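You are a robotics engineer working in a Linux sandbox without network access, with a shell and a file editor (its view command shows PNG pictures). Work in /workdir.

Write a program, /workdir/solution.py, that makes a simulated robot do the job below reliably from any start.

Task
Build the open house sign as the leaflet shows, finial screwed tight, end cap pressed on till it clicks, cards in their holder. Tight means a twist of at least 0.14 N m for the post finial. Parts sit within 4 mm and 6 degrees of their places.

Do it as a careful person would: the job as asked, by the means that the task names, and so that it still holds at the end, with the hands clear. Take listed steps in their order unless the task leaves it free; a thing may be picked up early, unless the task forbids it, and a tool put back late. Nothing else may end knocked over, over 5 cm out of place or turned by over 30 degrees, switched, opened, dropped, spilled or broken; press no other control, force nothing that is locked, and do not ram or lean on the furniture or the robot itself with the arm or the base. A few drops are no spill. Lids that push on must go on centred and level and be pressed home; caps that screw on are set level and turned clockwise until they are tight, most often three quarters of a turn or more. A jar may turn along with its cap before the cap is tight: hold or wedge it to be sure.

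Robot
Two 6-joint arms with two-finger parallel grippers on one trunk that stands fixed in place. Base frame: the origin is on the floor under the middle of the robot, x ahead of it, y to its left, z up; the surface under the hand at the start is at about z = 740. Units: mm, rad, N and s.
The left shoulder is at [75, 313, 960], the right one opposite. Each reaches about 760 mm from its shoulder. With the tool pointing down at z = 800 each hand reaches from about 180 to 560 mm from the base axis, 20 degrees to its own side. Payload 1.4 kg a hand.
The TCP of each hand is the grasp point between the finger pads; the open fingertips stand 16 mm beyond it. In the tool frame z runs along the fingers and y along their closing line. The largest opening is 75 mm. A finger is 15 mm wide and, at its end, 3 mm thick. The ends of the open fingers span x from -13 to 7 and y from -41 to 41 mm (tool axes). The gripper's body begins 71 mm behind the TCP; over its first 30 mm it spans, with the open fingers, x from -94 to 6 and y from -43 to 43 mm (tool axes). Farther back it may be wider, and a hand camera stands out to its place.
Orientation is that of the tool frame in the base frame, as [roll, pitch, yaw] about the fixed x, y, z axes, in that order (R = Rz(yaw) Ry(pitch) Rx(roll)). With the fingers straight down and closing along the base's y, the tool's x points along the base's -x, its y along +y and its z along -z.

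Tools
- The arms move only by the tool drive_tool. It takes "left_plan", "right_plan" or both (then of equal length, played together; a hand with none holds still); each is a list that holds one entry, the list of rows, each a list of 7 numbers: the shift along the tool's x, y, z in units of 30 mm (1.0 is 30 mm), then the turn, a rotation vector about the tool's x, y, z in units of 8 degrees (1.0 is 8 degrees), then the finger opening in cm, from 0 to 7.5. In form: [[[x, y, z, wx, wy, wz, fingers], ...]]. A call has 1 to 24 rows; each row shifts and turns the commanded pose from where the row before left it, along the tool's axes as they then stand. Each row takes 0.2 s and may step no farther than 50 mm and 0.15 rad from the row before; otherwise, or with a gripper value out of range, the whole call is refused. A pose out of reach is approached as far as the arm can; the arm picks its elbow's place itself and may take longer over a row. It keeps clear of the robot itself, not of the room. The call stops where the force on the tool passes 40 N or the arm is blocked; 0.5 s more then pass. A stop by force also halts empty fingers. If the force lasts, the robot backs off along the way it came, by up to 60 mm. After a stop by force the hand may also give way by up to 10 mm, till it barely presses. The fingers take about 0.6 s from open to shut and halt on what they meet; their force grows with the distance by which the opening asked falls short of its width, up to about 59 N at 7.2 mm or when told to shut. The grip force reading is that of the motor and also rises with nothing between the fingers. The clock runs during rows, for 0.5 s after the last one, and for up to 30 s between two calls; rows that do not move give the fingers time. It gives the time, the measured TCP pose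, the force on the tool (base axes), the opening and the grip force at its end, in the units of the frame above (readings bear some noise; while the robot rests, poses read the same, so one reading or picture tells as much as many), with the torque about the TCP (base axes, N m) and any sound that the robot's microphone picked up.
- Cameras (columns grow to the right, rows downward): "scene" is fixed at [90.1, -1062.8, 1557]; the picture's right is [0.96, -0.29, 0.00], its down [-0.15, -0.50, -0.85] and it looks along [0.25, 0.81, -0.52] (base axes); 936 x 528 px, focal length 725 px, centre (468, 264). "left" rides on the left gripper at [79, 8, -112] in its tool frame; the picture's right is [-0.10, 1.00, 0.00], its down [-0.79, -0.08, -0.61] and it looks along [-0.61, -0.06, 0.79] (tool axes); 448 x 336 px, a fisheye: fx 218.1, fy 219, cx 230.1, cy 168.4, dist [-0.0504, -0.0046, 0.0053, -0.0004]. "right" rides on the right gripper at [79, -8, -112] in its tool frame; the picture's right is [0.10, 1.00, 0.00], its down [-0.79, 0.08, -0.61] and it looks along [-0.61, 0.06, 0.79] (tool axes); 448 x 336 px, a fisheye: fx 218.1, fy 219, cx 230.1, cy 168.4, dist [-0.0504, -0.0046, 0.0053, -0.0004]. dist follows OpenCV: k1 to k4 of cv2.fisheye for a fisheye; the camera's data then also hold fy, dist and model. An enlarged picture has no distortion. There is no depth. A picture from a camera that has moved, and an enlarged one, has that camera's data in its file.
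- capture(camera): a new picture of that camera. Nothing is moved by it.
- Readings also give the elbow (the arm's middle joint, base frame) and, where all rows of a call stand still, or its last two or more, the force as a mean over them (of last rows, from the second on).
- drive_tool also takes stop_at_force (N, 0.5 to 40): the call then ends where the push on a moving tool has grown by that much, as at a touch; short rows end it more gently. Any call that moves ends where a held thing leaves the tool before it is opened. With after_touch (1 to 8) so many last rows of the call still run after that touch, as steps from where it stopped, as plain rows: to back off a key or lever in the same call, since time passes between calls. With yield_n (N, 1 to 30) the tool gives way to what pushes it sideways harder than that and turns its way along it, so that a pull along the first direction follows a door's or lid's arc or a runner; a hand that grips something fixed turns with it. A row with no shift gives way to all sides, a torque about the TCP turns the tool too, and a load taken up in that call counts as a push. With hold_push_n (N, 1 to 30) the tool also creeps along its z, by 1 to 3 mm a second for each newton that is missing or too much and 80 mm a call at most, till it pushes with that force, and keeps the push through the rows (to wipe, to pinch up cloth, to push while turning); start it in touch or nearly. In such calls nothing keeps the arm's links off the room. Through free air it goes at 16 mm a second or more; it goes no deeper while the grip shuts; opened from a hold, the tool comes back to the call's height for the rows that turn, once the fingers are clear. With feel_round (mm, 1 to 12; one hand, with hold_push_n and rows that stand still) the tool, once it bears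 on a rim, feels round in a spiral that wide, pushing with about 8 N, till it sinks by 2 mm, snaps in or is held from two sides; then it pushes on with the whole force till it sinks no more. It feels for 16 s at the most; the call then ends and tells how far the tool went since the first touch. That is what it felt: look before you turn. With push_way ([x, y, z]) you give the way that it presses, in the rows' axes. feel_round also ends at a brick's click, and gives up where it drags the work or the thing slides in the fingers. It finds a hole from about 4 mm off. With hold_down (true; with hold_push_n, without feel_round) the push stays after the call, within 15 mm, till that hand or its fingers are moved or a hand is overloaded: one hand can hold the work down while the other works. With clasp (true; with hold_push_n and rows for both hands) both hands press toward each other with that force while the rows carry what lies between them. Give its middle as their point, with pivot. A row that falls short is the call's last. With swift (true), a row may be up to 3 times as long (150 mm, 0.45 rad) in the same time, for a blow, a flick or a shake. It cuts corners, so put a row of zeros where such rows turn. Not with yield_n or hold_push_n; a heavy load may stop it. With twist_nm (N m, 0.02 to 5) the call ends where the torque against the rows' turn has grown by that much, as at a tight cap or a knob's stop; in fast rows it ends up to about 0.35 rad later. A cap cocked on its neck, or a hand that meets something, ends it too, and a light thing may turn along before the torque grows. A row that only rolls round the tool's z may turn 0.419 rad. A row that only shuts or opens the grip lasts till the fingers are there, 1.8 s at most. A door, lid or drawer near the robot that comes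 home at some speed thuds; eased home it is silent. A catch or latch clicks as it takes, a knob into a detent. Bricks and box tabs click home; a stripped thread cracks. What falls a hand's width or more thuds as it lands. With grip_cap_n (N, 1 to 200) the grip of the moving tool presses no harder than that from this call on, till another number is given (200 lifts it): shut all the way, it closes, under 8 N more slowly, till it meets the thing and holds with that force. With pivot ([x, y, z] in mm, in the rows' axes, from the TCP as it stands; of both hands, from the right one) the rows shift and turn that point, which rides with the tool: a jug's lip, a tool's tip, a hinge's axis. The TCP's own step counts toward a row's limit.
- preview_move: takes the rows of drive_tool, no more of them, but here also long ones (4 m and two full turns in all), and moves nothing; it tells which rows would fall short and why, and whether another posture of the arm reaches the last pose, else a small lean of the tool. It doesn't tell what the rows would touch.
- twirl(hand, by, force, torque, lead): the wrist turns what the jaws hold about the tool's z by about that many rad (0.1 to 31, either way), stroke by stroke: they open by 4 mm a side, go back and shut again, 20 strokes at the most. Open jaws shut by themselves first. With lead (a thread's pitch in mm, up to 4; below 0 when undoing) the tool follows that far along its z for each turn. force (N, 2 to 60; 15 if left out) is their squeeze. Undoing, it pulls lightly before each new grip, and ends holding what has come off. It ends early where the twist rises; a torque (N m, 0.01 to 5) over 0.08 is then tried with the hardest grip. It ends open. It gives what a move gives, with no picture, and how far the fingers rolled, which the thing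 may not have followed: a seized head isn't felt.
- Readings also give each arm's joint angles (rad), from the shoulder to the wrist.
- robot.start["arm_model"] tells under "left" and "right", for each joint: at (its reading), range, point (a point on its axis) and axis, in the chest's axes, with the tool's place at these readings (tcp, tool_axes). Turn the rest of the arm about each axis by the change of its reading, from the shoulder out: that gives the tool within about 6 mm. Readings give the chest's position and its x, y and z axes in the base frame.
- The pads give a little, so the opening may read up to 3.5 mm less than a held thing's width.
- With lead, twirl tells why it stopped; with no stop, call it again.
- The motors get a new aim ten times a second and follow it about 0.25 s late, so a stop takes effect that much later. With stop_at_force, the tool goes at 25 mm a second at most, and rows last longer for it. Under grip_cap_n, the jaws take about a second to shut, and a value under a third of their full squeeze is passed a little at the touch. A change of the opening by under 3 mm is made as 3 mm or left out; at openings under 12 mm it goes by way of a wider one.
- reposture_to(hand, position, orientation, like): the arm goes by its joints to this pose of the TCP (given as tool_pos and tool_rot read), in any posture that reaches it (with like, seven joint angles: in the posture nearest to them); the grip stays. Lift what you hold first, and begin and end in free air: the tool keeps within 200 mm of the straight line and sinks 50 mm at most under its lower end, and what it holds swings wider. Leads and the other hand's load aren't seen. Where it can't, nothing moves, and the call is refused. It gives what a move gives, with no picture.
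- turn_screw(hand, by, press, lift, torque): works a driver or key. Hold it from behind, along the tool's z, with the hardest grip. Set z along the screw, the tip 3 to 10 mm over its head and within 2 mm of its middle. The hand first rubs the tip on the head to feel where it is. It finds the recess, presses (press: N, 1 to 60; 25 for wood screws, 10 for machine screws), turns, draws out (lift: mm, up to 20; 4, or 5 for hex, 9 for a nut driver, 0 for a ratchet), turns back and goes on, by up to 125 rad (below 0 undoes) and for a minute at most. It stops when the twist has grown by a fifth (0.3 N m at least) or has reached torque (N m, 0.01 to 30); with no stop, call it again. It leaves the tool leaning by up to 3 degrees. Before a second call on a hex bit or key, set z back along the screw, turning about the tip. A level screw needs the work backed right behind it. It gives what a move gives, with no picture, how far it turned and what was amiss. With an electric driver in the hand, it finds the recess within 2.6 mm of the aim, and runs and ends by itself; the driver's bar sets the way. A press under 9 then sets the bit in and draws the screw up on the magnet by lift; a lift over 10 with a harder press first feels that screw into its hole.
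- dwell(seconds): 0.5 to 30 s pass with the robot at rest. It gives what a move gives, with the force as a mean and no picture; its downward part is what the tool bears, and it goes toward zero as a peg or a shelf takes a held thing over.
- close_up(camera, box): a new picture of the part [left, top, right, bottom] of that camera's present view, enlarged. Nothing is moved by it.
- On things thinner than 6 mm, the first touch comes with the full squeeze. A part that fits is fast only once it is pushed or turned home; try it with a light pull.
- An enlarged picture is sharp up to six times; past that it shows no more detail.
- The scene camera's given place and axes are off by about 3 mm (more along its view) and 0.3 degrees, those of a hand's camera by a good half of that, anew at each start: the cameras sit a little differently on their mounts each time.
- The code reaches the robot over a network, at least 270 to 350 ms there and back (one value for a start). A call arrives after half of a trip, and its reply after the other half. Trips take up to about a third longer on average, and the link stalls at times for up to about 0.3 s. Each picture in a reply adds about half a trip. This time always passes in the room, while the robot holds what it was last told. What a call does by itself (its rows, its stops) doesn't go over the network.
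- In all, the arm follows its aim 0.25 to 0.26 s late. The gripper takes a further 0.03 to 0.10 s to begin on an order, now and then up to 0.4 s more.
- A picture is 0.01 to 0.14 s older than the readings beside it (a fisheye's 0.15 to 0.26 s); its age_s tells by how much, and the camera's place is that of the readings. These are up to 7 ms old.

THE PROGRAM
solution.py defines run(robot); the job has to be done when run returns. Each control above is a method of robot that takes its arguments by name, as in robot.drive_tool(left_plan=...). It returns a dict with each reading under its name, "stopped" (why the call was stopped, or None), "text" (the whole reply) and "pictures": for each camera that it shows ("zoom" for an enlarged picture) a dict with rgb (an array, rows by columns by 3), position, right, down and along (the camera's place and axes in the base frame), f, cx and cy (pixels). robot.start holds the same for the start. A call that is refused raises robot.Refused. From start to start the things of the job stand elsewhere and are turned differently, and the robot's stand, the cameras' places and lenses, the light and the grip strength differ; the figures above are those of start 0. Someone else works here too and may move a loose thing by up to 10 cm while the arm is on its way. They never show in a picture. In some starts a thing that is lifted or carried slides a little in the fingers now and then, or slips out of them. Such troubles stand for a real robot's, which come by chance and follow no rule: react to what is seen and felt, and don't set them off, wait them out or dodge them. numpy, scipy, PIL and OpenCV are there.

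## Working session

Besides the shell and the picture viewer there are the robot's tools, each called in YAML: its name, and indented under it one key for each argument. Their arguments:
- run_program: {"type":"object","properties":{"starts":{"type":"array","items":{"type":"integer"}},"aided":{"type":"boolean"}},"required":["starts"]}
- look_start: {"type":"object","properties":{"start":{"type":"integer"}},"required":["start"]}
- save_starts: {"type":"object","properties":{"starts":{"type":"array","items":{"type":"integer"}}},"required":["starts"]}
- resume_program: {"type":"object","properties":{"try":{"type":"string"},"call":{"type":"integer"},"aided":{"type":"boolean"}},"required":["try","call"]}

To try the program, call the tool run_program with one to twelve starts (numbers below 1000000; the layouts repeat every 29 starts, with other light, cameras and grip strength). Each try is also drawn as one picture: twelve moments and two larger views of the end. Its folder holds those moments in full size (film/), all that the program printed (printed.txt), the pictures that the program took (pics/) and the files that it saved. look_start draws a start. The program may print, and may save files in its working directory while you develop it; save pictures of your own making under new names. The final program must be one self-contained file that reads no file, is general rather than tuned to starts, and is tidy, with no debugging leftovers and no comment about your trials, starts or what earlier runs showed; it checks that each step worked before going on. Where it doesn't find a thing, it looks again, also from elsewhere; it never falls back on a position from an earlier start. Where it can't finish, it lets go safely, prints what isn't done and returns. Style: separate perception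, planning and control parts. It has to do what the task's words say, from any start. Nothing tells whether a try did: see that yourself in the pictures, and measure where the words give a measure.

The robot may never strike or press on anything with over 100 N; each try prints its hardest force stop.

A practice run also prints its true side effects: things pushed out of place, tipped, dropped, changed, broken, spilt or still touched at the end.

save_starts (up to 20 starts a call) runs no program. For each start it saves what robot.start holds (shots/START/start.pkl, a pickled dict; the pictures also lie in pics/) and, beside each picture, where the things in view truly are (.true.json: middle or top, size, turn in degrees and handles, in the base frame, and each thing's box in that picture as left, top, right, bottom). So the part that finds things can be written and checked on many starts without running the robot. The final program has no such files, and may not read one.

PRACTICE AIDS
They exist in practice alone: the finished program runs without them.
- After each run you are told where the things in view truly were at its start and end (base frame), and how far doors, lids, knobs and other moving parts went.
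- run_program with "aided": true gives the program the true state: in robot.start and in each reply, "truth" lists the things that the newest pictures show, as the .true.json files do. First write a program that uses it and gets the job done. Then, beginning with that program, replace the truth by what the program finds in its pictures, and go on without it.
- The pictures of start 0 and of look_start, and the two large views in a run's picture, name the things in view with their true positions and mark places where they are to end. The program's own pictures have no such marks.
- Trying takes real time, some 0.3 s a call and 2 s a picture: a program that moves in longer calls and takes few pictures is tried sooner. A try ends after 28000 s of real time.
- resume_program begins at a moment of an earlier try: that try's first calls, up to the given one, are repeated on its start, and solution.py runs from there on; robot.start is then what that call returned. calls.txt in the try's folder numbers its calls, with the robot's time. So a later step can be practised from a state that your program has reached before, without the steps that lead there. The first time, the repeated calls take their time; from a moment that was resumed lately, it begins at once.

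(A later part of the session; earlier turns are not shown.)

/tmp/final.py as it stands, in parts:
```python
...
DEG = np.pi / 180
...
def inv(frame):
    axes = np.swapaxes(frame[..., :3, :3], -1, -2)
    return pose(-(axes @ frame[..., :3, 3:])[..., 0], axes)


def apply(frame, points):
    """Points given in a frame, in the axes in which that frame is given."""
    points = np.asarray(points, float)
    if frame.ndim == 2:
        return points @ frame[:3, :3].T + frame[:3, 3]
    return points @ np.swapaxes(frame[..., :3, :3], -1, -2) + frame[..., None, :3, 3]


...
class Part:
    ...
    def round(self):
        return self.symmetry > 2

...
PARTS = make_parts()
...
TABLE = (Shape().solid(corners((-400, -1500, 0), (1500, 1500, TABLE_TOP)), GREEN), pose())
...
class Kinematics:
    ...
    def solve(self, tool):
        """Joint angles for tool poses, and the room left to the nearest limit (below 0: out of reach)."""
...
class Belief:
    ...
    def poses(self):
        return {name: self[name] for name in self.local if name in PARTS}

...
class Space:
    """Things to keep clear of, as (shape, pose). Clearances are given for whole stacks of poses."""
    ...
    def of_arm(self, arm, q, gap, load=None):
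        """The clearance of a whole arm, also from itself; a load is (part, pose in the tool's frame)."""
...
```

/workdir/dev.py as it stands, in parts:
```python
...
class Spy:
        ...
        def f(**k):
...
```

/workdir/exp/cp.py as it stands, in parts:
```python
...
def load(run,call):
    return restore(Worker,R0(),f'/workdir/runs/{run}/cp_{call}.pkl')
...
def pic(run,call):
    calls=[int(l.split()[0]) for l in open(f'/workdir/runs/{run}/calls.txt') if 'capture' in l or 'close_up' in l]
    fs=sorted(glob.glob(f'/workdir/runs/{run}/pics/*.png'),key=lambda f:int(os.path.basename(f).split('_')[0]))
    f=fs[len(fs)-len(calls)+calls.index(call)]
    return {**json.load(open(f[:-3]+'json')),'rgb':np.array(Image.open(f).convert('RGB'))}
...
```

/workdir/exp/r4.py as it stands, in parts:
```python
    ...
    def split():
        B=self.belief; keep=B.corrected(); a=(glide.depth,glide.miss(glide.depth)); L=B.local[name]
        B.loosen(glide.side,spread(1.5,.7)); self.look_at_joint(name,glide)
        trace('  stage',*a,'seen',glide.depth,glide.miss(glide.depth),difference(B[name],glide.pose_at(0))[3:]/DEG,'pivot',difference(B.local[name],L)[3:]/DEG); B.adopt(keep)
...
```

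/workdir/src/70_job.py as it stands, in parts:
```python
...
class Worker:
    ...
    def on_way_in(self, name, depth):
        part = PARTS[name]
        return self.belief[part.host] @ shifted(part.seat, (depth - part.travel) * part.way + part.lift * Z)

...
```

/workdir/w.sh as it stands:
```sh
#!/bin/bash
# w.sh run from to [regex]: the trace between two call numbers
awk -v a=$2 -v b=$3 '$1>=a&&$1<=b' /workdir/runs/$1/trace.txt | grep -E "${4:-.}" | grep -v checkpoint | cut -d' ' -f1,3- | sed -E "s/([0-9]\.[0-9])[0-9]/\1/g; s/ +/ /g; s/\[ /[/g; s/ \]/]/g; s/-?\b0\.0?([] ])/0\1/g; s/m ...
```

View /workdir/v/a.png

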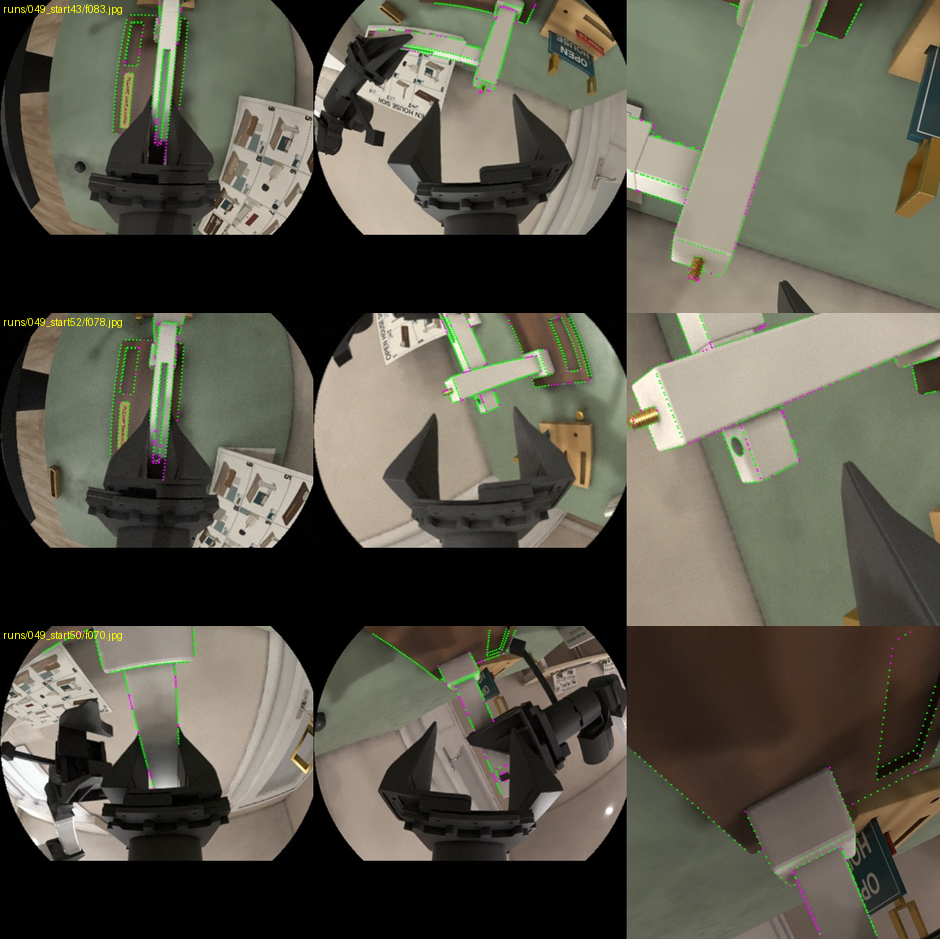

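```bash
cd /workdir && W=250 H=40 ./w.sh 049_start50 0 200 'MOVE|TROUBLE|SURVEYED|UNSURE|FIND cards|press|BASE|LAG' | cut -c1-250 | awk 'NR<12||NR>17'; cd exp; python3 - <<'EOF'
from cp import *
w=load('049_start50',129); B=w.belief
for n,T in B.poses().items():
    if n!='bench': print(n,apply(T,PARTS[n].shape.middle), Space([(PARTS[n].shape,T)]).of_arm(B.arms['left'],B.q['left'][None],28)[0].round(1))
print('table',Space([TABLE]).of_arm(B.arms['left'],B.q['left'][None],28))
k=[(int(l.split()[0])) for l in open('/workdir/runs/049_start50/calls.txt') if ('capture' in l or 'close_up' in l) and 95<int(l.split()[0])<150]
ims=[(c,pic('049_start50',c)) for c in k]
sc=[(c,d) for c,d in ims if d['position'][1]<-900]; print([c for c,d in sc])
cv2.imwrite('/workdir/v/a.png',np.vstack([d['rgb'] for c,d in sc[:2]])[...,::-1])
EOF
```

```text
26 FIND cards 0 0.7 off 5mm 0deg
31 UNSURE 0 [arm]
41 UNSURE 1 []
46 UNSURE 2 []
46 SURVEYED [base 3mm 0deg bench rack 4mm 0deg panel 4mm 0deg rider 4mm 1deg leaflet 2mm 1deg holder 5mm 0deg post 4mm 1deg cards 5mm 1deg finial 4mm 177deg cap 4mm 6deg peg 4mm 2deg arm 4mm 1deg]
46 BASE [-42. 0 21.]
46 MOVE post take right 11.8 
60 MOVE post hand over right 6.9 
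80 MOVE post place left 0 
103 press 21.1 2.5 0 -> 23.0 [-2.5 0.1 0] [0.9 0.9 -0.2] [-5.1 5.1 6.6]
104 press 35.0 2.5 0 -> 25.1 [3.4 -7. 0] [-1.0 -0.9 -0.3] [-8.9 9.2 10.2]
129 WHERE place seat push_home press_to drive
132 LAG [-5.9 -2. -5.3 0 1.2 -0.2] [-0.3 -0.3 -0.1 1.3 0 0] [-1.3 -0.1 -2.3]
132 LAG [-5.9 -2. -5.3 0 1.2 -0.2] [-0.3 -0.3 -0.1 1.3 0 0] [-1.3 -0.1 -2.3]
170 UNSURE 0 [rider arm peg]
170 MOVE post hand over left 13.0 
182 LAG [7.9 3.8 1.9 1.0 -1.5 -1.6] [0.2 -0.1 0.6 0 0.4 0.6] [-8.3 -13.5 1.1]
183 LAG [7.3 7.1 3.7 2. -1.7 -1.0] [0.2 0 0.6 0 0.4 0.7] [-10.2 -16.1 2.9]
184 LAG [9.4 8.4 5.6 2.2 -2.6 -1.2] [0.2 0 0.6 -0.1 0.5 0.7] [-10.7 -18.8 4.0]
185 TROUBLE the right hand met something
196 press 1 1.5 0 -> -0.1 [-0.8 -0.8 0] [-0.1 0.3 0.4] [-5.6 4.4 2.7]
base [ 491.86 -175.68  768.  ] -7.6
rack [663.92  41.33 748.99] 25.0
panel [677.11   1.33 805.77] 25.0
rider [689.17  49.16 763.96] 25.0
leaflet [ 496.36 -584.51  872.52] 25.0
holder [ 230.23 -339.11  753.96] 25.0
post [ 579.59 -139.93  881.23] -3.8
cards [399.72  30.09 765.65] 25.0
finial [ 364.81 -386.56  754.89] 25.0
cap [ 626.33 -351.19  749.34] 25.0
peg [563.77 134.72 759.99] 25.0
arm [ 290.3  -160.48  754.15] 25.0
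table [9.41]
[]Traceback (most recent call last):
  File "<stdin>", line 9, in <module>
    return _nx.concatenate(arrs, 0, dtype=dtype, casting=casting)
           ~~~~~~~~~~~~~~~^^^^^^^^^^^^^^^^^^^^^^^^^^^^^^^^^^^^^^^
ValueError: need at least one array to concatenate
```

View /workdir/v/a.png

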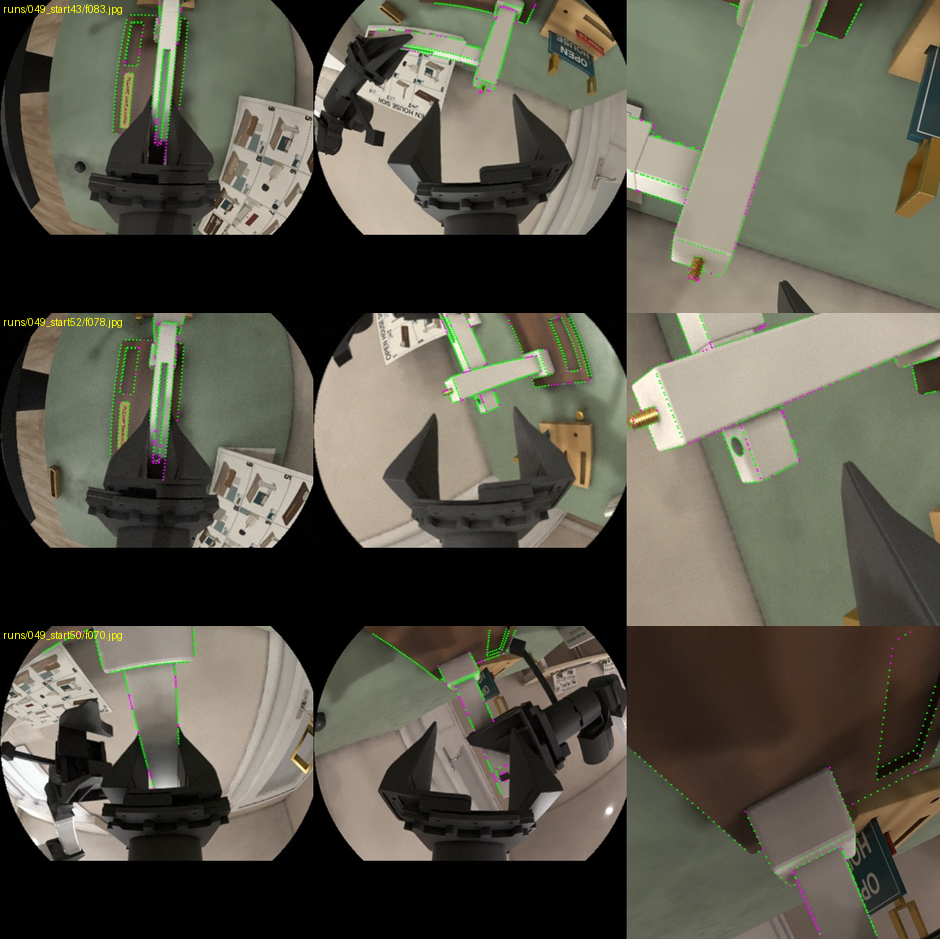

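```bash
cd /workdir && W=130 H=60 ./w.sh 049_start50 60 104 | grep -v steer; cd exp; python3 - <<'EOF'
from cp import *
import glob
for c in sorted(int(f.split('_')[-1][:-4]) for f in glob.glob('/workdir/runs/049_start50/cp_*'))[1:6]:
    w=load('049_start50',c); B=w.belief; T=inv(B.local['post']); print(c,B.parent['post'],T[:3,3],T[:3,2],T[:3,0])
EOF
```

```text
60 #47 base n178 f60 w41 1.9mm 0.1deg
60 #48 post n245 f87 w58 0.3mm 0.3deg
60 held [0.4 -0.2 -0.2 -0.1 -0.3 -0.1]
60 MOVE post hand over right 6.9 
65 #49 post n271 f66 w45 4.8mm 0.5deg
71 #50 post n226 f58 w43 3.0mm 0.4deg
75 gap 27.5 28
80 #51 base n104 f85 w52 1.5mm 0.4deg
80 #52 post n226 f65 w43 1.1mm 0.4deg
80 MOVE post place left 0 
86 #53 base n249 f77 w61 2.3mm 0.4deg
86 #54 post n435 f69 w47 2.3mm 0.6deg
86 seen -11.3 [-3.6 4.8 0] [0.6 1.1 0.4]
94 #55 base n300 f75 w61 2.1mm 0.3deg
94 #56 post n511 f65 w50 0.2mm 0.2deg
94 seen -7.0 [-1.1 -0.6 0] [0.4 0 -0.2]
98 edge [-14. 14. 0] -> 9.2 [1.6 -4.3 0]
102 #57 base n264 f83 w67 3.2mm 0.3deg
102 #58 post n349 f60 w39 1.0mm 2.6deg
102 seen 10.6 [-0.2 0.1 0] [1.6 1.8 0]
102 ENTERED post 0
103 press 21.1 2.5 0 -> 23.0 [-2.5 0.1 0] [0.9 0.9 -0.2] [-5.1 5.1 6.6]
104 press 35.0 2.5 0 -> 25.1 [3.4 -7. 0] [-1.0 -0.9 -0.3] [-8.9 9.2 10.2]
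60 right [ 8.38 -0.24 22.43] [-0.94  0.    0.34] [-0.34 -0.   -0.94]
80 left [  0.87   1.01 101.32] [ 0.    0.94 -0.34] [-0.01 -0.34 -0.94]
82 left [  0.87   1.01 101.32] [ 0.    0.94 -0.34] [-0.01 -0.34 -0.94]
129 left [ 1.07 11.03 96.83] [-0.03  0.99  0.12] [-0.01  0.12 -0.99]
185 left [  1.25   8.82 101.39] [ 0.01  0.99 -0.1 ] [-0.   -0.1  -0.99]
```

```bash
cd /workdir && sed -n 1,260p src/55_grasp.py
```

```text
# ======================================================================================
# Planning: grasps, and the way of a part from where it lies to its seat
# ======================================================================================

APPROACH = 40.0   # the hand comes up to a grasp, and leaves it, along its fingers from this far
LIFT = 25.0       # a part is lifted off, and set down from, this high
STANDOFF = 15.0   # a part is lined up this far before its first touch
RUN_UP = 8.0      # and a shoving fingertip this far
OPEN_TO_TAKE, OPEN_TO_LEAVE = 14.0, 9.0


@dataclass
class Grasps:
    """Tool poses in a part's frame, each with the part's width between the fingers and a cost."""

    tools: np.ndarray
    widths: np.ndarray
    costs: np.ndarray

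    def __getitem__(self, which):
        which = np.atleast_1d(which)
        return Grasps(self.tools[which], self.widths[which], self.costs[which])

    def __len__(self):
        return len(self.tools)

    def repeated(self, turns):
        return Grasps((turns[:, None] @ self.tools).reshape(-1, 4, 4), np.tile(self.widths, len(turns)),
                      np.tile(self.costs, len(turns)))

    def choice(self, more_costs, count):
        """Indices of up to so many cheap and unlike grasps."""
        costs, chosen = self.costs + more_costs, []
        while len(chosen) < count and np.isfinite(costs).any():
            chosen.append(costs.argmin())
            unlike = (self.tools - self.tools[chosen[-1]]) / (0.4, 0.4, 0.4, 25)
            costs = costs + 2 * np.exp(-(unlike ** 2).sum((1, 2)))
            costs[chosen[-1]] = np.inf
        return np.array(chosen, int)


@dataclass
class Move:
    """What is to be done next for a part: 'take', 'shove', 'sidestep', 'place', 'hand over' or 'set down'."""

    kind: str
    cost: float
    part: np.ndarray = None  # the part's pose; of a sidestep, the base's
    side: str = None         # the hand that takes it
    grasp: Grasps = None
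    gap: float = None
    tool: np.ndarray = None  # of a shove: the tool's pose at the first touch, and its step from there
    step: np.ndarray = None


@functools.cache
def grasps_of(name):
    part, rows = PARTS[name], []
    space = Space([(part.shape, pose())])
    for middle, line, width, cost in part.pinches:
        across = np.cross(line, Y if line[0] else X)
        for side, depth in itertools.product((1, -1), (0, 5, 9)):
            along = rot(np.arange(0, 360, 10)[:, None] * DEG * line) @ across
            axes = np.stack(np.broadcast_arrays(np.cross(side * line, along), side * line, along), -1)
            tools = pose(middle - depth * along, axes)
            rows += [(tool, width, cost + (depth / 8) ** 2 + 3 * np.exp(-clear))
                     for tool, clear in zip(tools, space.of_hand(tools, width + OPEN_TO_TAKE)) if clear > 0]
    return Grasps(*map(np.array, zip(*rows)))


def reach_cost(room):
    return np.where(room > 0, 6 * np.exp(-np.abs(room) / 0.1), np.inf)


def sweep_costs(arm, space, widths, stations, slack=0.0):
    """The costs of passing stations, each (array of tool poses, opening beyond the width); inf if barred."""
    shape = stations[0][0].shape[:-2]
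    widths = np.broadcast_to(widths, shape).ravel()
    alive, room, clear, last = np.arange(len(widths)), np.inf, AMPLE, None
    for tools, extra in stations:
        tools = tools.reshape(-1, 4, 4)[alive]
        q, room_here = arm.solve(tools)
        room = np.minimum(room, room_here) * (1 if last is None else np.abs(q - last).max(1) < 1.2)
        clear = np.where(room > 0, clear, -1.0)
        for width in np.unique(widths[alive]):
            which = (clear > 0) & (widths[alive] == width)
            clear[which] = np.minimum(clear[which], space.of_hand(tools[which], min(width + extra, WIDEST)) + slack)
        clear[clear > 0] = np.minimum(clear[clear > 0], space.of_limbs(arm.frames(q[clear > 0])) + slack)
        alive, room, last, clear = (values[clear > 0] for values in (alive, room, q, clear))
    costs = np.full(len(widths), np.inf)
    swaying = np.min([space.of_hand(tools.reshape(-1, 4, 4)[alive], 20, 0.17) for tools, _ in stations[::3]], 0)
    costs[alive] = reach_cost(room) + 4 * np.exp(-clear / 2) + 0.25 * np.maximum(-swaying, 0)
    if arm.shunned:
        q = arm.solve(stations[0][0].reshape(-1, 4, 4)[alive])[0]
        costs[alive] += 3 * np.exp(-(norm(q[:, None] - arm.shunned) / 0.45) ** 2).sum(1) ** 2
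    return costs.reshape(shape)


def strain_costs(arm, tools, way):
    """Grows with the levers at which a push along a way acts on the soft wrist joints."""
    frames = arm.frames(arm.solve(tools)[0])
    levers = [dot(np.cross((tools - frames[j])[..., :3, 3], way), frames[j][..., :3, arm.AXES[j]]) for j in (3, 4, 5)]
    return norm(np.stack(levers, -1)) / 20


def wedge_costs(arm, tools, point, way):
    """Grows with the sideways force that the arm's bending makes of a drag at a point; it may jam a sliding part."""
    force = np.linalg.inv(arm.compliance(arm.solve(tools)[0], point) + 0.15 * np.eye(3)) @ way
    return 6 * (norm(np.cross(force, way)) / (force @ way)) ** 2


def plan_hold(name, arms, scenes, more_costs, slack=0.0):
    """The grasp of a part on the sign that suits all scenes (poses of things); more_costs rates grasps for an arm."""
    grasps, moves = grasps_of(name).repeated(PARTS[name].turns[:None if PARTS[name].round else 1]), [Move("take", np.inf)]
    for side, arm in arms.items():
        costs = more_costs(arm, grasps)
        for poses in scenes:
            stations = [(poses[name] @ grasps.tools @ pose(-step * Z), OPEN_TO_TAKE) for step in (0, APPROACH / 2, APPROACH)]
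            costs = costs + sweep_costs(arm, Space(surroundings(poses, name)), grasps.widths, stations, slack)
        k = costs.argmin()
        moves.append(Move("take", costs[k], scenes[0][name], side, grasps[k], grasps.widths[k] + OPEN_TO_TAKE))
    return cheapest(moves)


def plan_brace(arms, poses, point, way):
    """The grasp of the post that best takes up a push."""
    def strain(arm, grasps):
        tools = poses["post"] @ grasps.tools
        return strain_costs(arm, tools, way) + norm(np.cross(tools[:, :3, 3] - point, way)) / 12

    return plan_hold("post", arms, [poses], strain)


def plan_regrasp(name, arms, poses):
    """The grasp by which a part that is near its seat is best brought home."""
    def strain(arm, grasps):
        return grasps.costs + (name == "cap") * strain_costs(arm, poses[name] @ grasps.tools, way)

    host = poses[PARTS[name].host]
    way = host[:3, :3] @ PARTS[name].way
    home = shifted(poses[name], way * (way @ (host @ PARTS[name].seat - poses[name])[:3, 3]))
    return plan_hold(name, arms, [poses, {**poses, name: home}], strain, slack=1.5)


def plan_stroke(name, arms, poses):
    """The grasp from which a hand can turn an upright round part farthest clockwise, and that angle."""
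    grasps, step, best = grasps_of(name), 10 * DEG, (Move("take", np.inf), 0.0)
    grasps = grasps[grasps.costs < 1.5]
    parts = poses[name] @ pose(axes=axis_turns(2, -step * np.arange(36)))
    tools = parts[:, None] @ grasps.tools
    for side, arm in arms.items():
        stations = [(tools @ pose(-back * Z), OPEN_TO_TAKE) for back in (0, APPROACH)]
        costs, q = sweep_costs(arm, Space(surroundings(poses, name)), grasps.widths, stations), arm.solve(tools)[0]
        costs[np.abs(q - np.roll(q, 1, 0)).max(-1) > 0.4] = np.inf
        for count in range(1, 16):
            costs = np.maximum(costs, np.roll(costs, -1, 0))
            total = costs + 2 * grasps.costs + 40 / count
            at, k = np.unravel_index(total.argmin(), total.shape)
            if total[at, k] < best[0].cost:
                best = Move("take", total[at, k], parts[at], side, grasps[k], grasps.widths[k] + OPEN_TO_TAKE), count * step
    return best


class Routes:
    """The ways by which the hands can bring one part to its seat, among things at given poses."""

    CHANGE_COST = 6.0
    TRIED = 40

    def __init__(self, name, arms, poses, crowd=(), slack=0.0):
        """The part is not set down among the crowd; slack is taken off the usual margins."""
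        self.name, self.part, self.arms, self.poses, self.slack = name, PARTS[name], arms, poses, slack
        self.space = Space(surroundings(poses, name))
        self.neighbours = Space([thing for thing in (*surroundings(poses, name), *crowd) if thing is not TABLE])
        self.onward = functools.cache(self.onward)
        self.depots = functools.cache(self.depots)

    def inland(self, spots):
        """How far spots are from the table's open edges."""
        x, y, _ = apply(inv(self.poses["bench"]), spots).T
        return np.minimum(TABLE_FRONT + y, TABLE_END - np.abs(x))

    def taking(self, side, grasps, parts, slack=0.0):
        """The costs (poses by grasps) of taking the part from, or setting it down at, given poses."""
        tools = parts[..., None, :, :] @ grasps.tools
        stations = [(tools, OPEN_TO_TAKE), (tools @ pose(-APPROACH * Z), OPEN_TO_TAKE), (shifted(tools, LIFT * Z), 0)]
        return sweep_costs(self.arms[side], self.space, grasps.widths, stations, self.slack + slack)

    def takes(self, side, skewed):
        """For each grasp, the best move that takes the part from where it is.

        In a skewed grasp the fingers come askew, and the part turns into line as they shut. Only at a
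        thin wall may they lean far.
        """
        grasps, at = grasps_of(self.name), self.poses[self.name]
        middle = apply(at, self.part.shape.middle)
        outward = np.cross(unit((middle - self.arms[side].origin) * (1, 1, 0)), Z)
        in_rack = apply(at, self.part.shape.vertices)[:, 2].min() > TABLE_TOP + 2.5
        skews = [(0, 0)]
        if skewed and (in_rack or self.part.round):
            skews += [(0, 4)] if in_rack else [(0, 8), (0, 16)]
        elif skewed:
            skews = [*itertools.product((0, -15, 15, -30, 30, -42, 42), (0, 8))]
            skews += [(0, lean) for lean in range(20, 46, 3)] * (self.name == "holder")
        moves, whole = [Move("take", np.inf)] * len(grasps), Space(surroundings(self.poses))
        for yaw, lean in skews:
            parts = turned(turned(at, yaw * DEG * Z, middle), lean * DEG * outward, middle) @ self.part.turns
            tools = parts[:, None] @ grasps.tools
            pivot = (0, 0, lean / 4 if lean < 20 else 12, 1)
            tools[..., :3, 3] += (((at @ self.part.turns)[:, None] @ grasps.tools - tools) @ pivot)[..., :3]
            extra = OPEN_TO_TAKE + abs(yaw) + (lean if lean < 20 else 6)
            stations = [(tools, extra), (tools @ pose(-APPROACH * Z), extra), (shifted(tools, LIFT * Z), extra)]
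            space = whole if yaw or lean >= 20 else self.space
            costs = sweep_costs(self.arms[side], space, grasps.widths, stations, self.slack) + abs(yaw) / 6 + lean / 3
            costs[:, np.where(grasps.widths > 6, lean >= 20, yaw != 0 or lean == 8)] = np.inf
            for k, turn in enumerate(costs.argmin(0)):
                if costs[turn, k] < moves[k].cost:
                    moves[k] = Move("take", costs[turn, k], tools[turn, k] @ inv(grasps.tools[k]), side, grasps[k],
                                    min(grasps.widths[k] + extra, WIDEST))
        return moves

    def places(self, side, grasps, slack=0.0):
        host = self.poses[self.part.host]
        back = -host[:3, :3] @ self.part.way
        seats = host @ self.part.seat @ self.part.turns
        tools = shifted(seats, self.part.spare * back)[:, None] @ grasps.tools
        way_in = np.linspace(self.part.travel + STANDOFF - self.part.spare, 0, 2 + int(self.part.travel / 40))
        stations = [(shifted(tools, step * back), 0) for step in way_in]
        stations += [(tools @ pose(-step * Z), OPEN_TO_LEAVE) for step in (0, APPROACH / 3, APPROACH)]
        costs = sweep_costs(self.arms[side], self.space, grasps.widths, stations, self.slack + slack)
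        nose, eyes = apply(seats[0], self.part.noses[0]), (tools @ (*CAMERA_SPOT, 1))[..., :3]
        if back[2] > 0.9:  # the hand's own camera should look down into the mouth
            costs += 8 * np.maximum(0.35 - unit(eyes - nose)[..., 2], 0)
            costs += 6 * is_hidden(nose + (self.part.travel + 8) * back, eyes, surroundings(self.poses, self.name))
        if self.name == "cap":
            costs += strain_costs(self.arms[side], tools, back)
        if self.name == "panel":
            costs += wedge_costs(self.arms[side], tools, nose, back)
        return [Move("place", costs[turn, k], seats[turn]) for k, turn in enumerate(costs.argmin(0))]

    def hand_overs(self, side, grasps, changes):
        other = OTHER[side]
        takers = self.onward(other, changes)
        takers = takers[takers.choice(0, self.TRIED)]
        random = np.random.default_rng(0)
        parts = pose(random.uniform((330, -90, 900), (440, 90, 1080), (900, 3)),
                     Rotation.random(900, random).as_matrix()) @ pose(-self.part.shape.middle)
        parts = parts[self.space.clearance(parts, part_skin(self.name)) >= AMPLE]
        risks = 8 * np.exp(-self.inland(apply(parts, [self.part.shape.middle])[:, 0]) / 45)

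        def meeting_costs(hand, held):
            tools = parts[:, None] @ held.tools
            stations = [(tools @ pose(-step * Z), 2 * OPEN_TO_TAKE) for step in (0, APPROACH)]
            return sweep_costs(self.arms[hand], self.space, held.widths, stations, -15)

        giving, taking, moves = meeting_costs(side, grasps), meeting_costs(other, takers) + takers.costs, []
        for k, tool in enumerate(grasps.tools):
            giver = Space(hand_bodies(tool, grasps.widths[k]) + hand_bodies(tool, grasps.widths[k] + OPEN_TO_TAKE)[:2])
            clear = np.full(len(takers), AMPLE)
            for width, extra in itertools.product(np.unique(takers.widths), (0, OPEN_TO_TAKE)):
```

```bash
cd /workdir && for k in 43 52; do W=130 H=60 ./w.sh 049_start$k 40 230 'MOVE|BASE|held|PLACED|TROUBLE|SIGN'; done; cd exp; python3 - <<'EOF'
from cp import *
import glob
for run in ('049_start43','049_start52'):
  for c in sorted(int(f.split('_')[-1][:-4]) for f in glob.glob(f'/workdir/runs/{run}/cp_*'))[3:6]:
    w=load(run,c); B=w.belief; T=inv(B['arm'])@B['right']; a=B.arms['right']; print(c,B.parent['arm'],T[:3,3],T[:3,2],B.q['right'],[a.solve(w.on_way_in('arm',d)@T)[1].round(3) for d in(-15,20,56)])
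EOF
```

```text
44 BASE [0 0 0]
44 MOVE post take left 6.5 
59 held [0.1 0.4 -0.7 0 0.3 0.2]
59 MOVE post place left 1.4 
102 SIGN {post: 0.2/0.3} true po+0.5
102 PLACED post 0.2 0.2 0.1
102 MOVE arm take right 6.1 
118 held [-0.9 -0.1 0 -0.2 0 -0.1]
118 MOVE arm place right 3.5 
159 TROUBLE a move was stopped: stopped in row 6 (right hand): the force on the tool passed its limit at 63 N (the readings are fr
188 MOVE arm hand over right 7.4 
209 MOVE arm place left 0.5 
46 BASE [0 0 0]
46 MOVE post take left 9.0 
61 held [0.5 0.3 -1.2 0 -0.1 -0.3]
61 MOVE post place left 2.2 
103 SIGN {post: -0.6/0.5} true po+0.0
103 PLACED post -0.5 0.4 0.5
103 MOVE arm take right 6.3 
117 held [0.4 -0.5 -0.1 -0.5 0 -0.3]
117 MOVE arm place right 4.0 
155 TROUBLE a move was stopped: stopped in row 7 (right hand): the force on the tool passed its limit at 52 N (the readings are fr
163 SIGN {arm: 1.2/2.1} true po+0.9 ar+1.1
190 MOVE peg take left 5.3 
206 held [0 0.6 1.0 0 0.5 -0.1]
206 MOVE peg place left 1.4 
102 None [-89.99  44.8   96.49] [-0.28  0.82 -0.5 ] [ 0.63  0.48  0.7  -0.66 -0.21  1.59] [np.float64(0.426), np.float64(0.292), np.float64(0.136)]
118 right [98.67  0.19 -5.79] [-0.5  -0.   -0.87] [-0.03  0.74  0.28  0.61  0.54  1.54] [np.float64(0.174), np.float64(0.158), np.float64(0.114)]
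120 right [98.67  0.19 -5.79] [-0.5  -0.   -0.87] [ 0.1   0.94 -0.7   1.27  0.53  1.78] [np.float64(0.174), np.float64(0.158), np.float64(0.114)]
103 None [-142.56  142.05   92.05] [-0.15  0.9  -0.41] [ 0.73  0.56  0.55 -0.65 -0.43  1.05] [np.float64(-0.393), np.float64(-0.572), np.float64(-0.774)]
117 right [99.79  0.53 -6.6 ] [-0.5  -0.01 -0.87] [-0.15  0.61  0.53  0.58  0.48  1.28] [np.float64(0.163), np.float64(0.147), np.float64(0.112)]
119 right [99.79  0.53 -6.6 ] [-0.5  -0.01 -0.87] [ 0.13  0.94 -0.7   1.28  0.49  1.72] [np.float64(0.163), np.float64(0.147), np.float64(0.112)]
```

```bash
cd /workdir && W=130 H=60 ./w.sh 049_start43 118 141 'steer|seen|edge|press|arm n'; cd exp; python3 - <<'EOF'
from cp import *
import glob
for run,c in (('049_start43',120),('049_start43',159),('049_start52',119),('049_start52',155)):
    w=load(run,c); B=w.belief; T=inv(B['arm'])@B['right']; a=B.arms['right']; print(c,B.parent['arm'],T[:3,3],T[:3,2],B.q['right'],[a.solve(w.on_way_in('arm',d)@T)[1].round(3).item() for d in(-15,20,56)],B['base'][:3,3],a.flaws[:6]/DEG)
EOF
```

```text
118 #67 arm n269 f71 w48 0.9mm 0.4deg
123 #69 arm n222 f65 w44 0.5mm 0.4deg
123 seen -15.3 [-0.4 0 -0.1] [0 -0.9 0.3]
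125 steer -11.0 [-0.2 -0.7 -4.4] [0 0.3 0]
126 steer -8.0 [1.7 0 -0.4] [0 -0.1 0]
129 #71 arm n219 f66 w46 0.2mm 0.4deg
129 seen -9.1 [2.9 0 -1.6] [-0.2 -0.4 -0.2]
130 steer -5.0 [1.5 0.5 1.2] [-0.1 -0.6 0.1]
131 steer -2.5 [-0.1 -0.5 0.2] [-0.2 -0.1 0.1]
132 press 3.0 1 0 -> 3.0 [-1.8 0 0.2] [-0.1 0.1 0.1] [-0.1 -1.9 0.5]
133 press 6.0 2.5 1.0 -> 9.3 [0.7 0 2.5] [0.6 0.3 -0.3] [8.2 -0.6 0]
136 #73 arm n188 f71 w40 0.4mm 0.5deg
136 seen 6.4 [0.4 0 -0.5] [1.2 -0.7 -0.9]
137 press 19.9 2.5 0 -> 16.8 [-2.5 0 0.9] [-0.6 -0.7 0.4] [-4.7 -8.4 0.2]
140 #75 arm n191 f72 w36 0.1mm 0.2deg
140 seen 12.2 [0.3 0 -0.6] [-0.3 -0.7 0]
141 press 24.2 2.5 0 -> 18.5 [-1.7 0 -1.0] [-1. -0.6 0.4] [-8.9 -8.2 0.2]
120 right [98.67  0.19 -5.79] [-0.5  -0.   -0.87] [ 0.1   0.94 -0.7   1.27  0.53  1.78] [0.174, 0.158, 0.114] [522.55 -28.5  740.  ] [ 0.17  0.25  0.37 -1.06 -0.35 -4.38]
159 right [98.2   0.26 -7.23] [-0.47 -0.06 -0.88] [ 0.2   1.25 -1.19  1.51  0.59  1.85] [0.002, 0.002, -0.035] [522.17 -28.09 740.  ] [ 0.01  0.31  0.42 -1.32 -0.37 -4.51]
119 right [99.79  0.53 -6.6 ] [-0.5  -0.01 -0.87] [ 0.13  0.94 -0.7   1.28  0.49  1.72] [0.163, 0.147, 0.112] [518.33 -25.26 740.  ] [-0.43  0.37 -0.2   0.09  1.51 -0.37]
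155 post [ 94.73   4.46 -24.23] [-0.63 -0.09 -0.77] [ 0.22  1.27 -1.2   1.48  0.66  1.76] [-0.02, -0.005, -0.017] [518.94 -25.45 740.  ] [-0.52  0.46 -0.28 -0.1   1.44 -0.24]
```

```bash
cd /workdir && n=$(grep -m1 "no free way" runs/049_start52/trace.txt | cut -d' ' -f1); W=130 H=40 ./w.sh 049_start52 $((n-50)) $((n+330)) 'MOVE|BASE|held|PLACED|TROUBLE|WHERE'; cat src/52_path.py
```

```text
242 PLACED peg -0.2 0.6 0.3
247 MOVE panel take left 27.8 
262 held [1.8 0.6 -0.2 -0.3 0.2 0]
262 MOVE panel hand over left 26.9 
264 TROUBLE the right arm finds no free way
264 WHERE hand_over come_up travel
293 MOVE panel hand over left 28.2 
294 TROUBLE the right arm finds no free way
294 WHERE hand_over come_up travel
323 MOVE panel hand over left 29.5 
324 TROUBLE the right arm finds no free way
324 WHERE hand_over come_up travel
349 MOVE panel hand over left 29.8 
350 TROUBLE the right arm finds no free way
350 WHERE hand_over come_up travel
379 MOVE panel hand over left 30.4 
380 TROUBLE the right arm finds no free way
380 WHERE hand_over come_up travel
426 MOVE panel hand over left 30.8 
447 MOVE panel hand over right 24.3 
469 MOVE panel place left 3.2 
560 PLACED panel -0.3 0.6 0.1
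560 MOVE cap take right 6.2 
574 held [0 0.1 -1.2 0.4 0.4 -0.1]
574 MOVE cap place right 1.6 
# ======================================================================================
# Planning: paths and viewpoints
# ======================================================================================

MIRRORS = {"left": np.ones(6), "right": np.array([-1, 1, 1, 1, -1, -1])}
PARKED = {side: mirror * (0.35, -0.35, -0.1, 1.35, 0, 0) for side, mirror in MIRRORS.items()}
LOOKOUTS = {side: mirror * [(-0.15, 0.6, -0.35, 1.5, 0.55, 1.65), (-1.0, 0.55, -0.4, 1.2, 0.55, 1.9),
                            (-0.7, -0.05, 0.2, 1.35, 0.2, -0.6)] for side, mirror in MIRRORS.items()}
JOINT_LEVERS = np.array([450, 450, 380, 250, 190, 110])  # about how far the hand goes for a radian of each joint
CLUTTER = Space([(TABLE[0], pose(70 * Z))])              # loose things may have been moved anywhere below this


def joint_line(start, end, step):
    return np.linspace(start, end, int(norm((end - start) * JOINT_LEVERS) / step) + 2)


def escapes(arm, q, random):
    """Postures that lie on straight ways up and back from a given one."""
    tool = arm.tool(q)
    ways = unit(random.uniform(0.2, 1, (24, 2)) @ [Z, -tool[:3, 2]] + random.normal(0, (1, 1, 0.2), (24, 3)))
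    found, room = arm.solve(shifted(tool, np.vstack([step * ways for step in (25, 60, 120, 200)])))
    return found[room > 0.03]


def cheapest_chain(nodes, free):
    """The shortest chain from the first posture to the second whose links are all free, or None."""
    spans = norm((nodes[:, None] - nodes) * JOINT_LEVERS)
    lengths, tried = np.full(spans.shape, np.inf), np.eye(len(nodes), dtype=bool)
    is_sound = functools.cache(lambda a, b: free(joint_line(nodes[a], nodes[b], 8)).all())
    for end in (1, 0) * 4:
        reached = np.isfinite(dijkstra(lengths, indices=end))
        outer = np.flatnonzero(~reached)
        inner = np.where(reached & ~tried, spans, np.inf)[outer].argmin(1)
        outer, inner = (each[~tried[outer, inner]] for each in (outer, inner))
        tried[outer, inner] = tried[inner, outer] = True
        for share in (0.5, 0.1, 0.25, 0.75, 0.04, 0.9, 0.17, 0.37, 0.62):
            keep = free(nodes[inner] + share * (nodes[outer] - nodes[inner]))
            outer, inner = outer[keep], inner[keep]
        lengths[outer, inner] = lengths[inner, outer] = spans[outer, inner] + 20
        while (before := dijkstra(lengths, indices=1, return_predecessors=True)[1])[0] >= 0:
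            chain = [0]
            while chain[-1] != 1 and is_sound(chain[-1], before[chain[-1]]):
                chain.append(before[chain[-1]])
            if chain[-1] == 1:
                return list(nodes[cut_short(chain, is_sound)[1:]])
            lengths[chain[-1], before[chain[-1]]] = lengths[before[chain[-1]], chain[-1]] = np.inf
    return None


def cut_short(chain, is_sound):
    far = max((k for k in range(1, len(chain)) if is_sound(chain[0], chain[k])), default=0)
    return chain[:1] + (cut_short(chain[far:], is_sound) if far else [])


def find_path(arm, space, gap, load, start, goal):
    """Joint waypoints that keep well clear of everything, except close to both ends; None if there are none.

    A load is not swung out wide of the ground between the ends, so that it stays over the table.
    """
    def clearances(q):
        return np.stack([each.of_arm(arm, q, gap, load) for each in (space, CLUTTER)], 1)

    def free(q, care):
        places = arm.tool(q)[:, :3, 3]
        away = norm(places[:, None] - end_places)
        needed = np.minimum((end_clearances - (5 - 4 * care, 6) + care * away[..., None] * (0.1, 0.2)).min(1), (5 + 9 * care, 0))
        wide = (places - np.clip(places, np.minimum(end_places.min(0), 380), end_places.max(0)))[:, :2]
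        return (clearances(q) >= needed).all(1) & (care * norm(wide) * bool(load) < 60)

    ends, random = np.array([start, goal]), np.random.default_rng(0)
    end_clearances, end_places = clearances(ends), arm.tool(ends)[:, :3, 3]
    if free(joint_line(start, goal, 8), 1).all():
        return [goal]
    for count, care in ((120, 1), (200, 0.6), (400, 0.2)):
        shares = np.clip(random.uniform(-0.4, 1.4, (count, 1)), 0, 1)
        scales = random.choice((0.08, 0.2, 0.5), (count, 1))
        nodes = start + shares * (goal - start) + scales * random.normal((0, -0.9, -0.4, 0, 0, 0), 0.7, (count, 6))
        nodes = np.vstack([np.clip(nodes, arm.low + 0.05, arm.high - 0.05), *(escapes(arm, end, random) for end in ends)])
        if chain := cheapest_chain(np.vstack([ends, nodes[free(nodes, care)]]), functools.partial(free, care=care)):
            return chain
    return None


def gazes(mount, eyes, targets, rolls):
    """Tool poses that put a hand's camera at eyes and show targets in the half of its picture free of fingers."""
    ahead = unit(np.asarray(targets, float) - eyes)
    sideways = unit(np.cross(ahead, -X - Z))
    axes = np.stack([np.cross(sideways, ahead), sideways, ahead], -1) @ axis_turns(2, rolls) @ rot(Y * 14 * DEG)
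    return pose(eyes, axes) @ pose(-mount[:3, 3])


def is_hidden(spot, eyes, things):
    far = cast([(shape, shifted(frame, -spot)) for shape, frame in things], unit(eyes - spot).reshape(-1, 3))[0]
    return far.reshape(eyes.shape[:-1]) < norm(eyes - spot)


def viewpoints(belief, side, spots, hiding, keep_off, liking, reach=(170, 330)):
    """Joint angles, best first, from which a hand's camera sees spots.

    hiding may hide the spots, keep_off must not be touched, liking rates unit directions toward the camera.
    """
    arm, random, centre = belief.arms[side], np.random.default_rng(1), spots.mean(0)
    ways = unit(random.normal(size=(6000, 3)))
    distances = reach[0] + (reach[1] - reach[0]) * random.exponential(0.6, len(ways))
    eyes = centre + ways * distances[:, None]
    q, room = arm.solve(gazes(belief.local[f"{side} camera"], eyes, centre, random.uniform(-2.2, 2.2, len(ways))))
    q, ways, distances, eyes = (values[room > 0.08] for values in (q, ways, distances, eyes))
    seen = np.mean([~is_hidden(spot, eyes, hiding) for spot in spots], 0)
    merit = 4 * seen + liking(ways) - distances / 220 - norm((q - belief.q[side]) * JOINT_LEVERS) / 2500
    q = q[np.argsort(-merit)[:300]]
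    return q[(Space(keep_off).of_arm(arm, q, WIDEST) >= AMPLE - 3) & (CLUTTER.of_arm(arm, q, WIDEST) > 0)]
```

```bash
cd /workdir && sed -n 260,400p src/55_grasp.py; cat src/50_space.py | sed -n 20,78p
```

```text
            for width, extra in itertools.product(np.unique(takers.widths), (0, OPEN_TO_TAKE)):
                which = takers.widths == width
                clear[which] = np.minimum(clear[which], giver.of_hand(takers.tools[which], min(width + extra, WIDEST)))
            costs = (giving[:, k] + risks)[:, None] + taking + np.where(clear > 2, 6 * np.exp(-np.abs(clear) / 5), np.inf)
            moves.append(self.first_free_meeting(side, grasps[k], takers, parts, costs))
        return moves

    def first_free_meeting(self, side, grasp, takers, parts, costs):
        """The cheapest of the meetings (poses by takers) at which the two arms keep clear of each other."""
        giver, taker = self.arms[side], self.arms[OTHER[side]]
        for at, k in zip(*np.unravel_index(np.argsort(costs, axis=None)[:6], costs.shape)):
            if np.isfinite(costs[at, k]):
                bodies = giver.bodies(giver.solve(parts[at] @ grasp.tools[0])[0], grasp.widths[0])
                q = taker.solve(parts[at] @ takers.tools[k:k + 1])[0]
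                if min(Space(bodies).of_limbs(taker.frames(q))[0],
                       Space(bodies[:len(LIMBS)]).of_arm(taker, q, WIDEST)[0]) > 10:
                    return Move("hand over", costs[at, k] + self.CHANGE_COST, parts[at], OTHER[side], takers[k],
                                min(takers.widths[k] + OPEN_TO_TAKE, WIDEST))
        return Move("hand over", np.inf)

    def free_poses(self, lying):
        """Slides and turns of a pose to the roomiest spots of the table, and the room there."""
        spots = np.array([(x, y, 0) for x in range(260, 570, 25) for y in range(-300, 301, 25)])
        spots = spots[self.inland(spots) > 85]
        parts = pose(spots[:, None], rot(np.arange(0, 360, 20)[:, None] * DEG * Z)) @ lying
        clear = self.neighbours.clearance(parts.reshape(-1, 4, 4), part_skin(self.name), 20.0).reshape(parts.shape[:2])
        merit, chosen = np.median(clear, 1) - 0.06 * norm(spots - (340, 0, 0)), []
        for _ in range(6):
            chosen.append(merit.argmax())
            merit[norm(spots - spots[chosen[-1]]) < 70] = -np.inf
        return parts[chosen][clear[chosen] > 0], clear[chosen][clear[chosen] > 0]

    def forms(self, grasps, rest):
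        """Those equal forms of grasps that keep the hand off the table at a resting part, and the grasp of each."""
        forms = grasps.repeated(self.part.turns[:1 if abs(rest[2, 2]) > 0.99 else None])
        free = np.flatnonzero(Space([TABLE]).of_hand(resting(self.name, rest) @ forms.tools, 40) > -self.slack - 2)
        return forms[free], free % len(grasps)

    def depots(self, way, changes):
        """Free poses on the table in one of the part's rests, each with the cost of getting from there to the seat."""
        rest = self.part.rests[way]
        parts, clear = self.free_poses(resting(self.name, rest))
        costs = np.full(len(parts), np.inf)
        for side in SIDES:
            takers = self.forms(self.onward(side, changes), rest)[0]
            takers = takers[Space([TABLE]).of_hand(resting(self.name, rest) @ takers.tools, 40) > 0.5]
            takers = takers[takers.choice(0, self.TRIED)]
            costs = np.minimum(costs, (self.taking(side, takers, parts) + takers.costs).min(1, initial=np.inf))
        costs += self.part.steady[way] + 2 - 2 * clear / AMPLE
        return parts[np.isfinite(costs)], costs[np.isfinite(costs)]

    def set_downs_at(self, side, grasps, rest, parts, onward, slack):
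        (forms, owners), moves = self.forms(grasps, rest), [Move("set down", np.inf)] * len(grasps)
        costs = self.taking(side, forms, parts, slack).T + onward + self.CHANGE_COST
        for tool, k, row in zip(forms.tools, owners, costs):
            if row.min(initial=np.inf) < moves[k].cost:
                moves[k] = Move("set down", row.min(), parts[row.argmin()] @ tool @ inv(grasps.tools[k]))
        return moves

    def set_downs(self, side, grasps, changes, slack=0.0):
        options = [self.set_downs_at(side, grasps, self.part.rests[way], *self.depots(way, changes), slack)
                   for way in range(len(self.part.steady))]
        return [cheapest(moves) for moves in zip(*options)]

    def any_set_down(self, side, grasp):
        """A move that lays the part anywhere on the table, if need be with the fingers straight down."""
        for rest in (*self.part.rests[not self.part.steady:], INVERTED @ grasp.tools[0, :3, :3].T):
            move = self.set_downs_at(side, grasp, rest, self.free_poses(resting(self.name, rest))[0], 0, 2.0)[0]
            if np.isfinite(move.cost):
                break
        return move

    def from_hand(self, side, grasps, changes, slack=0.0):
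        """For each grasp, the best next move, with at most so many changes of grasp to come."""
        options = [self.places(side, grasps, slack)]
        if changes and len(grasps) and not self.part.round:
            options.append(self.hand_overs(side, grasps, changes - 1))
        if changes and len(grasps) and self.part.steady:
            options.append(self.set_downs(side, grasps, changes - 1, slack))
        return [cheapest(moves) for moves in zip(*options)]

    def onward(self, side, changes):
        """The grasps from which a hand gets the part to its seat, with their whole costs."""
        grasps = grasps_of(self.name)
        if changes:
            grasps = grasps[grasps.choice(0, 2 * self.TRIED)]
        costs = grasps.costs + [move.cost for move in self.from_hand(side, grasps, changes)]
        return Grasps(grasps.tools, grasps.widths, costs)[np.isfinite(costs)]

    def best_take(self, sequel, skewed, count=None):
        """The best move that takes the part up; sequel gives the moves that would follow grasps."""
        grasps, moves = grasps_of(self.name), [Move("take", np.inf)]
        for side in SIDES:
            takes = self.takes(side, skewed)
            costs = np.array([move.cost for move in takes])
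            chosen = grasps.choice(costs, count) if count else np.flatnonzero(np.isfinite(costs))
            if len(chosen):
                moves += [replace(takes[k], cost=costs[k] + grasps.costs[k] + then.cost)
                          for k, then in zip(chosen, sequel(side, grasps[chosen]))]
        return cheapest(moves)

    def pushed(self, spot, step):
        """Where the part comes to lie when a fingertip shoves one spot of it by a step."""
        at, gyration = self.poses[self.name], 0.62 * self.part.shape.radius
        for k in range(10):
            middle = apply(at, self.part.shape.middle)
            lever = np.cross(Z, spot + k * step / 10 - middle) / gyration
            slide = np.linalg.solve(np.eye(3) + np.outer(lever, lever), step / 10)
            at = shifted(turned(at, lever @ slide / gyration * Z, middle), slide)
        return at

    def shoves(self):
        """Moves by which shut fingers may shove the lying part along, low down on its sides."""
        at, whole = self.poses[self.name], Space(surroundings(self.poses))
        points = apply(at, self.part.shape.vertices)
        ahead = unit(min(at[:3, :3].T, key=lambda axis: abs(axis[2])) * (1, 1, 0))
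        for quarter, share, length in itertools.product(range(4), (0.12, 0.5, 0.88), (20, 40)):
            way = rot(quarter * np.pi / 2 * Z) @ ahead
            axes = np.c_[way, np.cross(way, Z), -Z]
            low, high = (points @ axes).min(0), (points @ axes).max(0)
            spot = axes @ (low[0], low[1] + share * (high[1] - low[1]), high[2] - min(6, (high[2] - low[2]) / 2))
            leans = np.array([axes @ rot(yaw * DEG * Z) @ rot(lean * DEG * Y) @ rot(roll * DEG * Z) for yaw in range(-150, 181, 30)
                              for lean in (0, 20, 35, 50) for roll in (0, 90, -90)])
            tips = corners((-5, -3, FINGERTIP), (6, 3, FINGERTIP)) @ np.swapaxes(leans, 1, 2) @ axes
            tools = pose(spot - np.c_[tips[..., 0].max(1), tips[..., 1].mean(1), tips[..., 2].max(1)] @ axes.T, leans)
            starts = shifted(tools, -RUN_UP * way)
            for side, arm in self.arms.items():
                costs = (sweep_costs(arm, whole, 0, [(starts, 0), (shifted(starts, APPROACH * Z), 0)])
                         + sweep_costs(arm, self.space, 0, [(starts, 0), (shifted(tools, length * way), 0)]))
                if np.isfinite(costs).any():
                    yield Move("shove", costs.min(), self.pushed(spot, length * way), side, tool=tools[costs.argmin()], step=length * way)

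    def best_shove(self):
        """The shove after which the part is best taken."""
        moves = [Move("shove", np.inf)]
        for move in self.shoves():
            if self.neighbours.clearance(move.part[None], part_skin(self.name))[0] > 2:
                then = Routes(self.name, self.arms, {**self.poses, self.name: move.part})
                moves.append(replace(move, cost=move.cost / 3 + cheapest(then.takes(move.side, True)).cost))
        return cheapest(moves)

LIMB_SKINS = {link: shape.skin(lambda p: 55) for link, shape in LIMBS.items()}
LIMB_SKINS[1] = LIMB_SKINS[1][LIMB_SKINS[1][:, 2] > 150]
SLENDER_SKINS = {part.shape: part.shape.skin(lambda p: 16) for part in PARTS.values() if part.host}


@functools.cache
def part_skin(name):
    return PARTS[name].shape.skin(lambda p: 12)


class Space:
    """Things to keep clear of, as (shape, pose). Clearances are given for whole stacks of poses."""

    def __init__(self, things):
        self.things = [(shape, inv(frame).astype(np.float32)) for shape, frame in things]
        self.slender = [(SLENDER_SKINS[shape], frame) for shape, frame in things if shape in SLENDER_SKINS]

    def clearance(self, frames, skin, margins=0.0):
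        least, margins = np.full(len(frames), AMPLE), np.broadcast_to(margins, len(skin))
        middle = (skin.min(0) + skin.max(0)) / 2
        radius = (norm(skin - middle) + margins).max()
        frames, skin = frames.astype(np.float32), skin.astype(np.float32)
        for shape, back in self.things:
            local = back @ frames
            outside = np.abs(apply(local, [middle])[:, 0] - shape.middle) - (shape.high - shape.middle)
            near = np.flatnonzero((norm(np.maximum(outside, 0)) < radius + least) & (least > -AMPLE))
            if len(near):
                points = local[near, :3, :3] @ skin.T + local[near, :3, 3:]
                outside = np.maximum(points - shape.high[:, None], shape.low[:, None] - points).max(1)
                which, point = np.nonzero(outside - margins < least[near, None])
                if len(which):
                    np.minimum.at(least, near[which], shape.distance(points[which, :, point]) - margins[point])
        return least

    def of_bulk(self, frames, shape, margin):
        """The clearance of a bulky body from those things that might pass between the points of its skin."""
        body, backs = Space([(shape, pose())]), inv(frames)
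        return [body.clearance(backs @ frame, skin, margin) for skin, frame in self.slender]

    def of_hand(self, tools, gap, sway=0.04):
        """The clearance of a hand that may be turned by an angle about its fingertips."""
        return np.min([self.clearance(tools, HAND_SKIN + gap * HAND_SLIDE, sway * HAND_LEVERS),
                       *self.of_bulk(tools, PALM, 100 * sway), *self.of_bulk(tools, CAMERA_BOOM, 140 * sway)], 0)

    def of_limbs(self, frames):
        return np.min([*(self.clearance(frames[link], skin, 8.0) for link, skin in LIMB_SKINS.items()),
                       *self.of_bulk(frames[2], LIMBS[2], 8.0), *self.of_bulk(frames[3], LIMBS[3], 8.0)], 0)

    def of_arm(self, arm, q, gap, load=None):
        """The clearance of a whole arm, also from itself; a load is (part, pose in the tool's frame)."""
        frames = arm.frames(q)
        found, outermost = [self.of_limbs(frames), self.of_hand(frames[-1], gap)], HAND_SKIN[HAND_SKIN[:, 0] > 60]
        if load:
            carried = apply(load[1], part_skin(load[0]))
            found, outermost = found + [self.clearance(frames[-1], carried)], np.vstack([outermost, carried])
        found += [Space([(LIMBS[k], pose())]).clearance(inv(frames[k]) @ frames[-1], outermost) for k in (1, 2)]
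        return np.min(found, 0)
```

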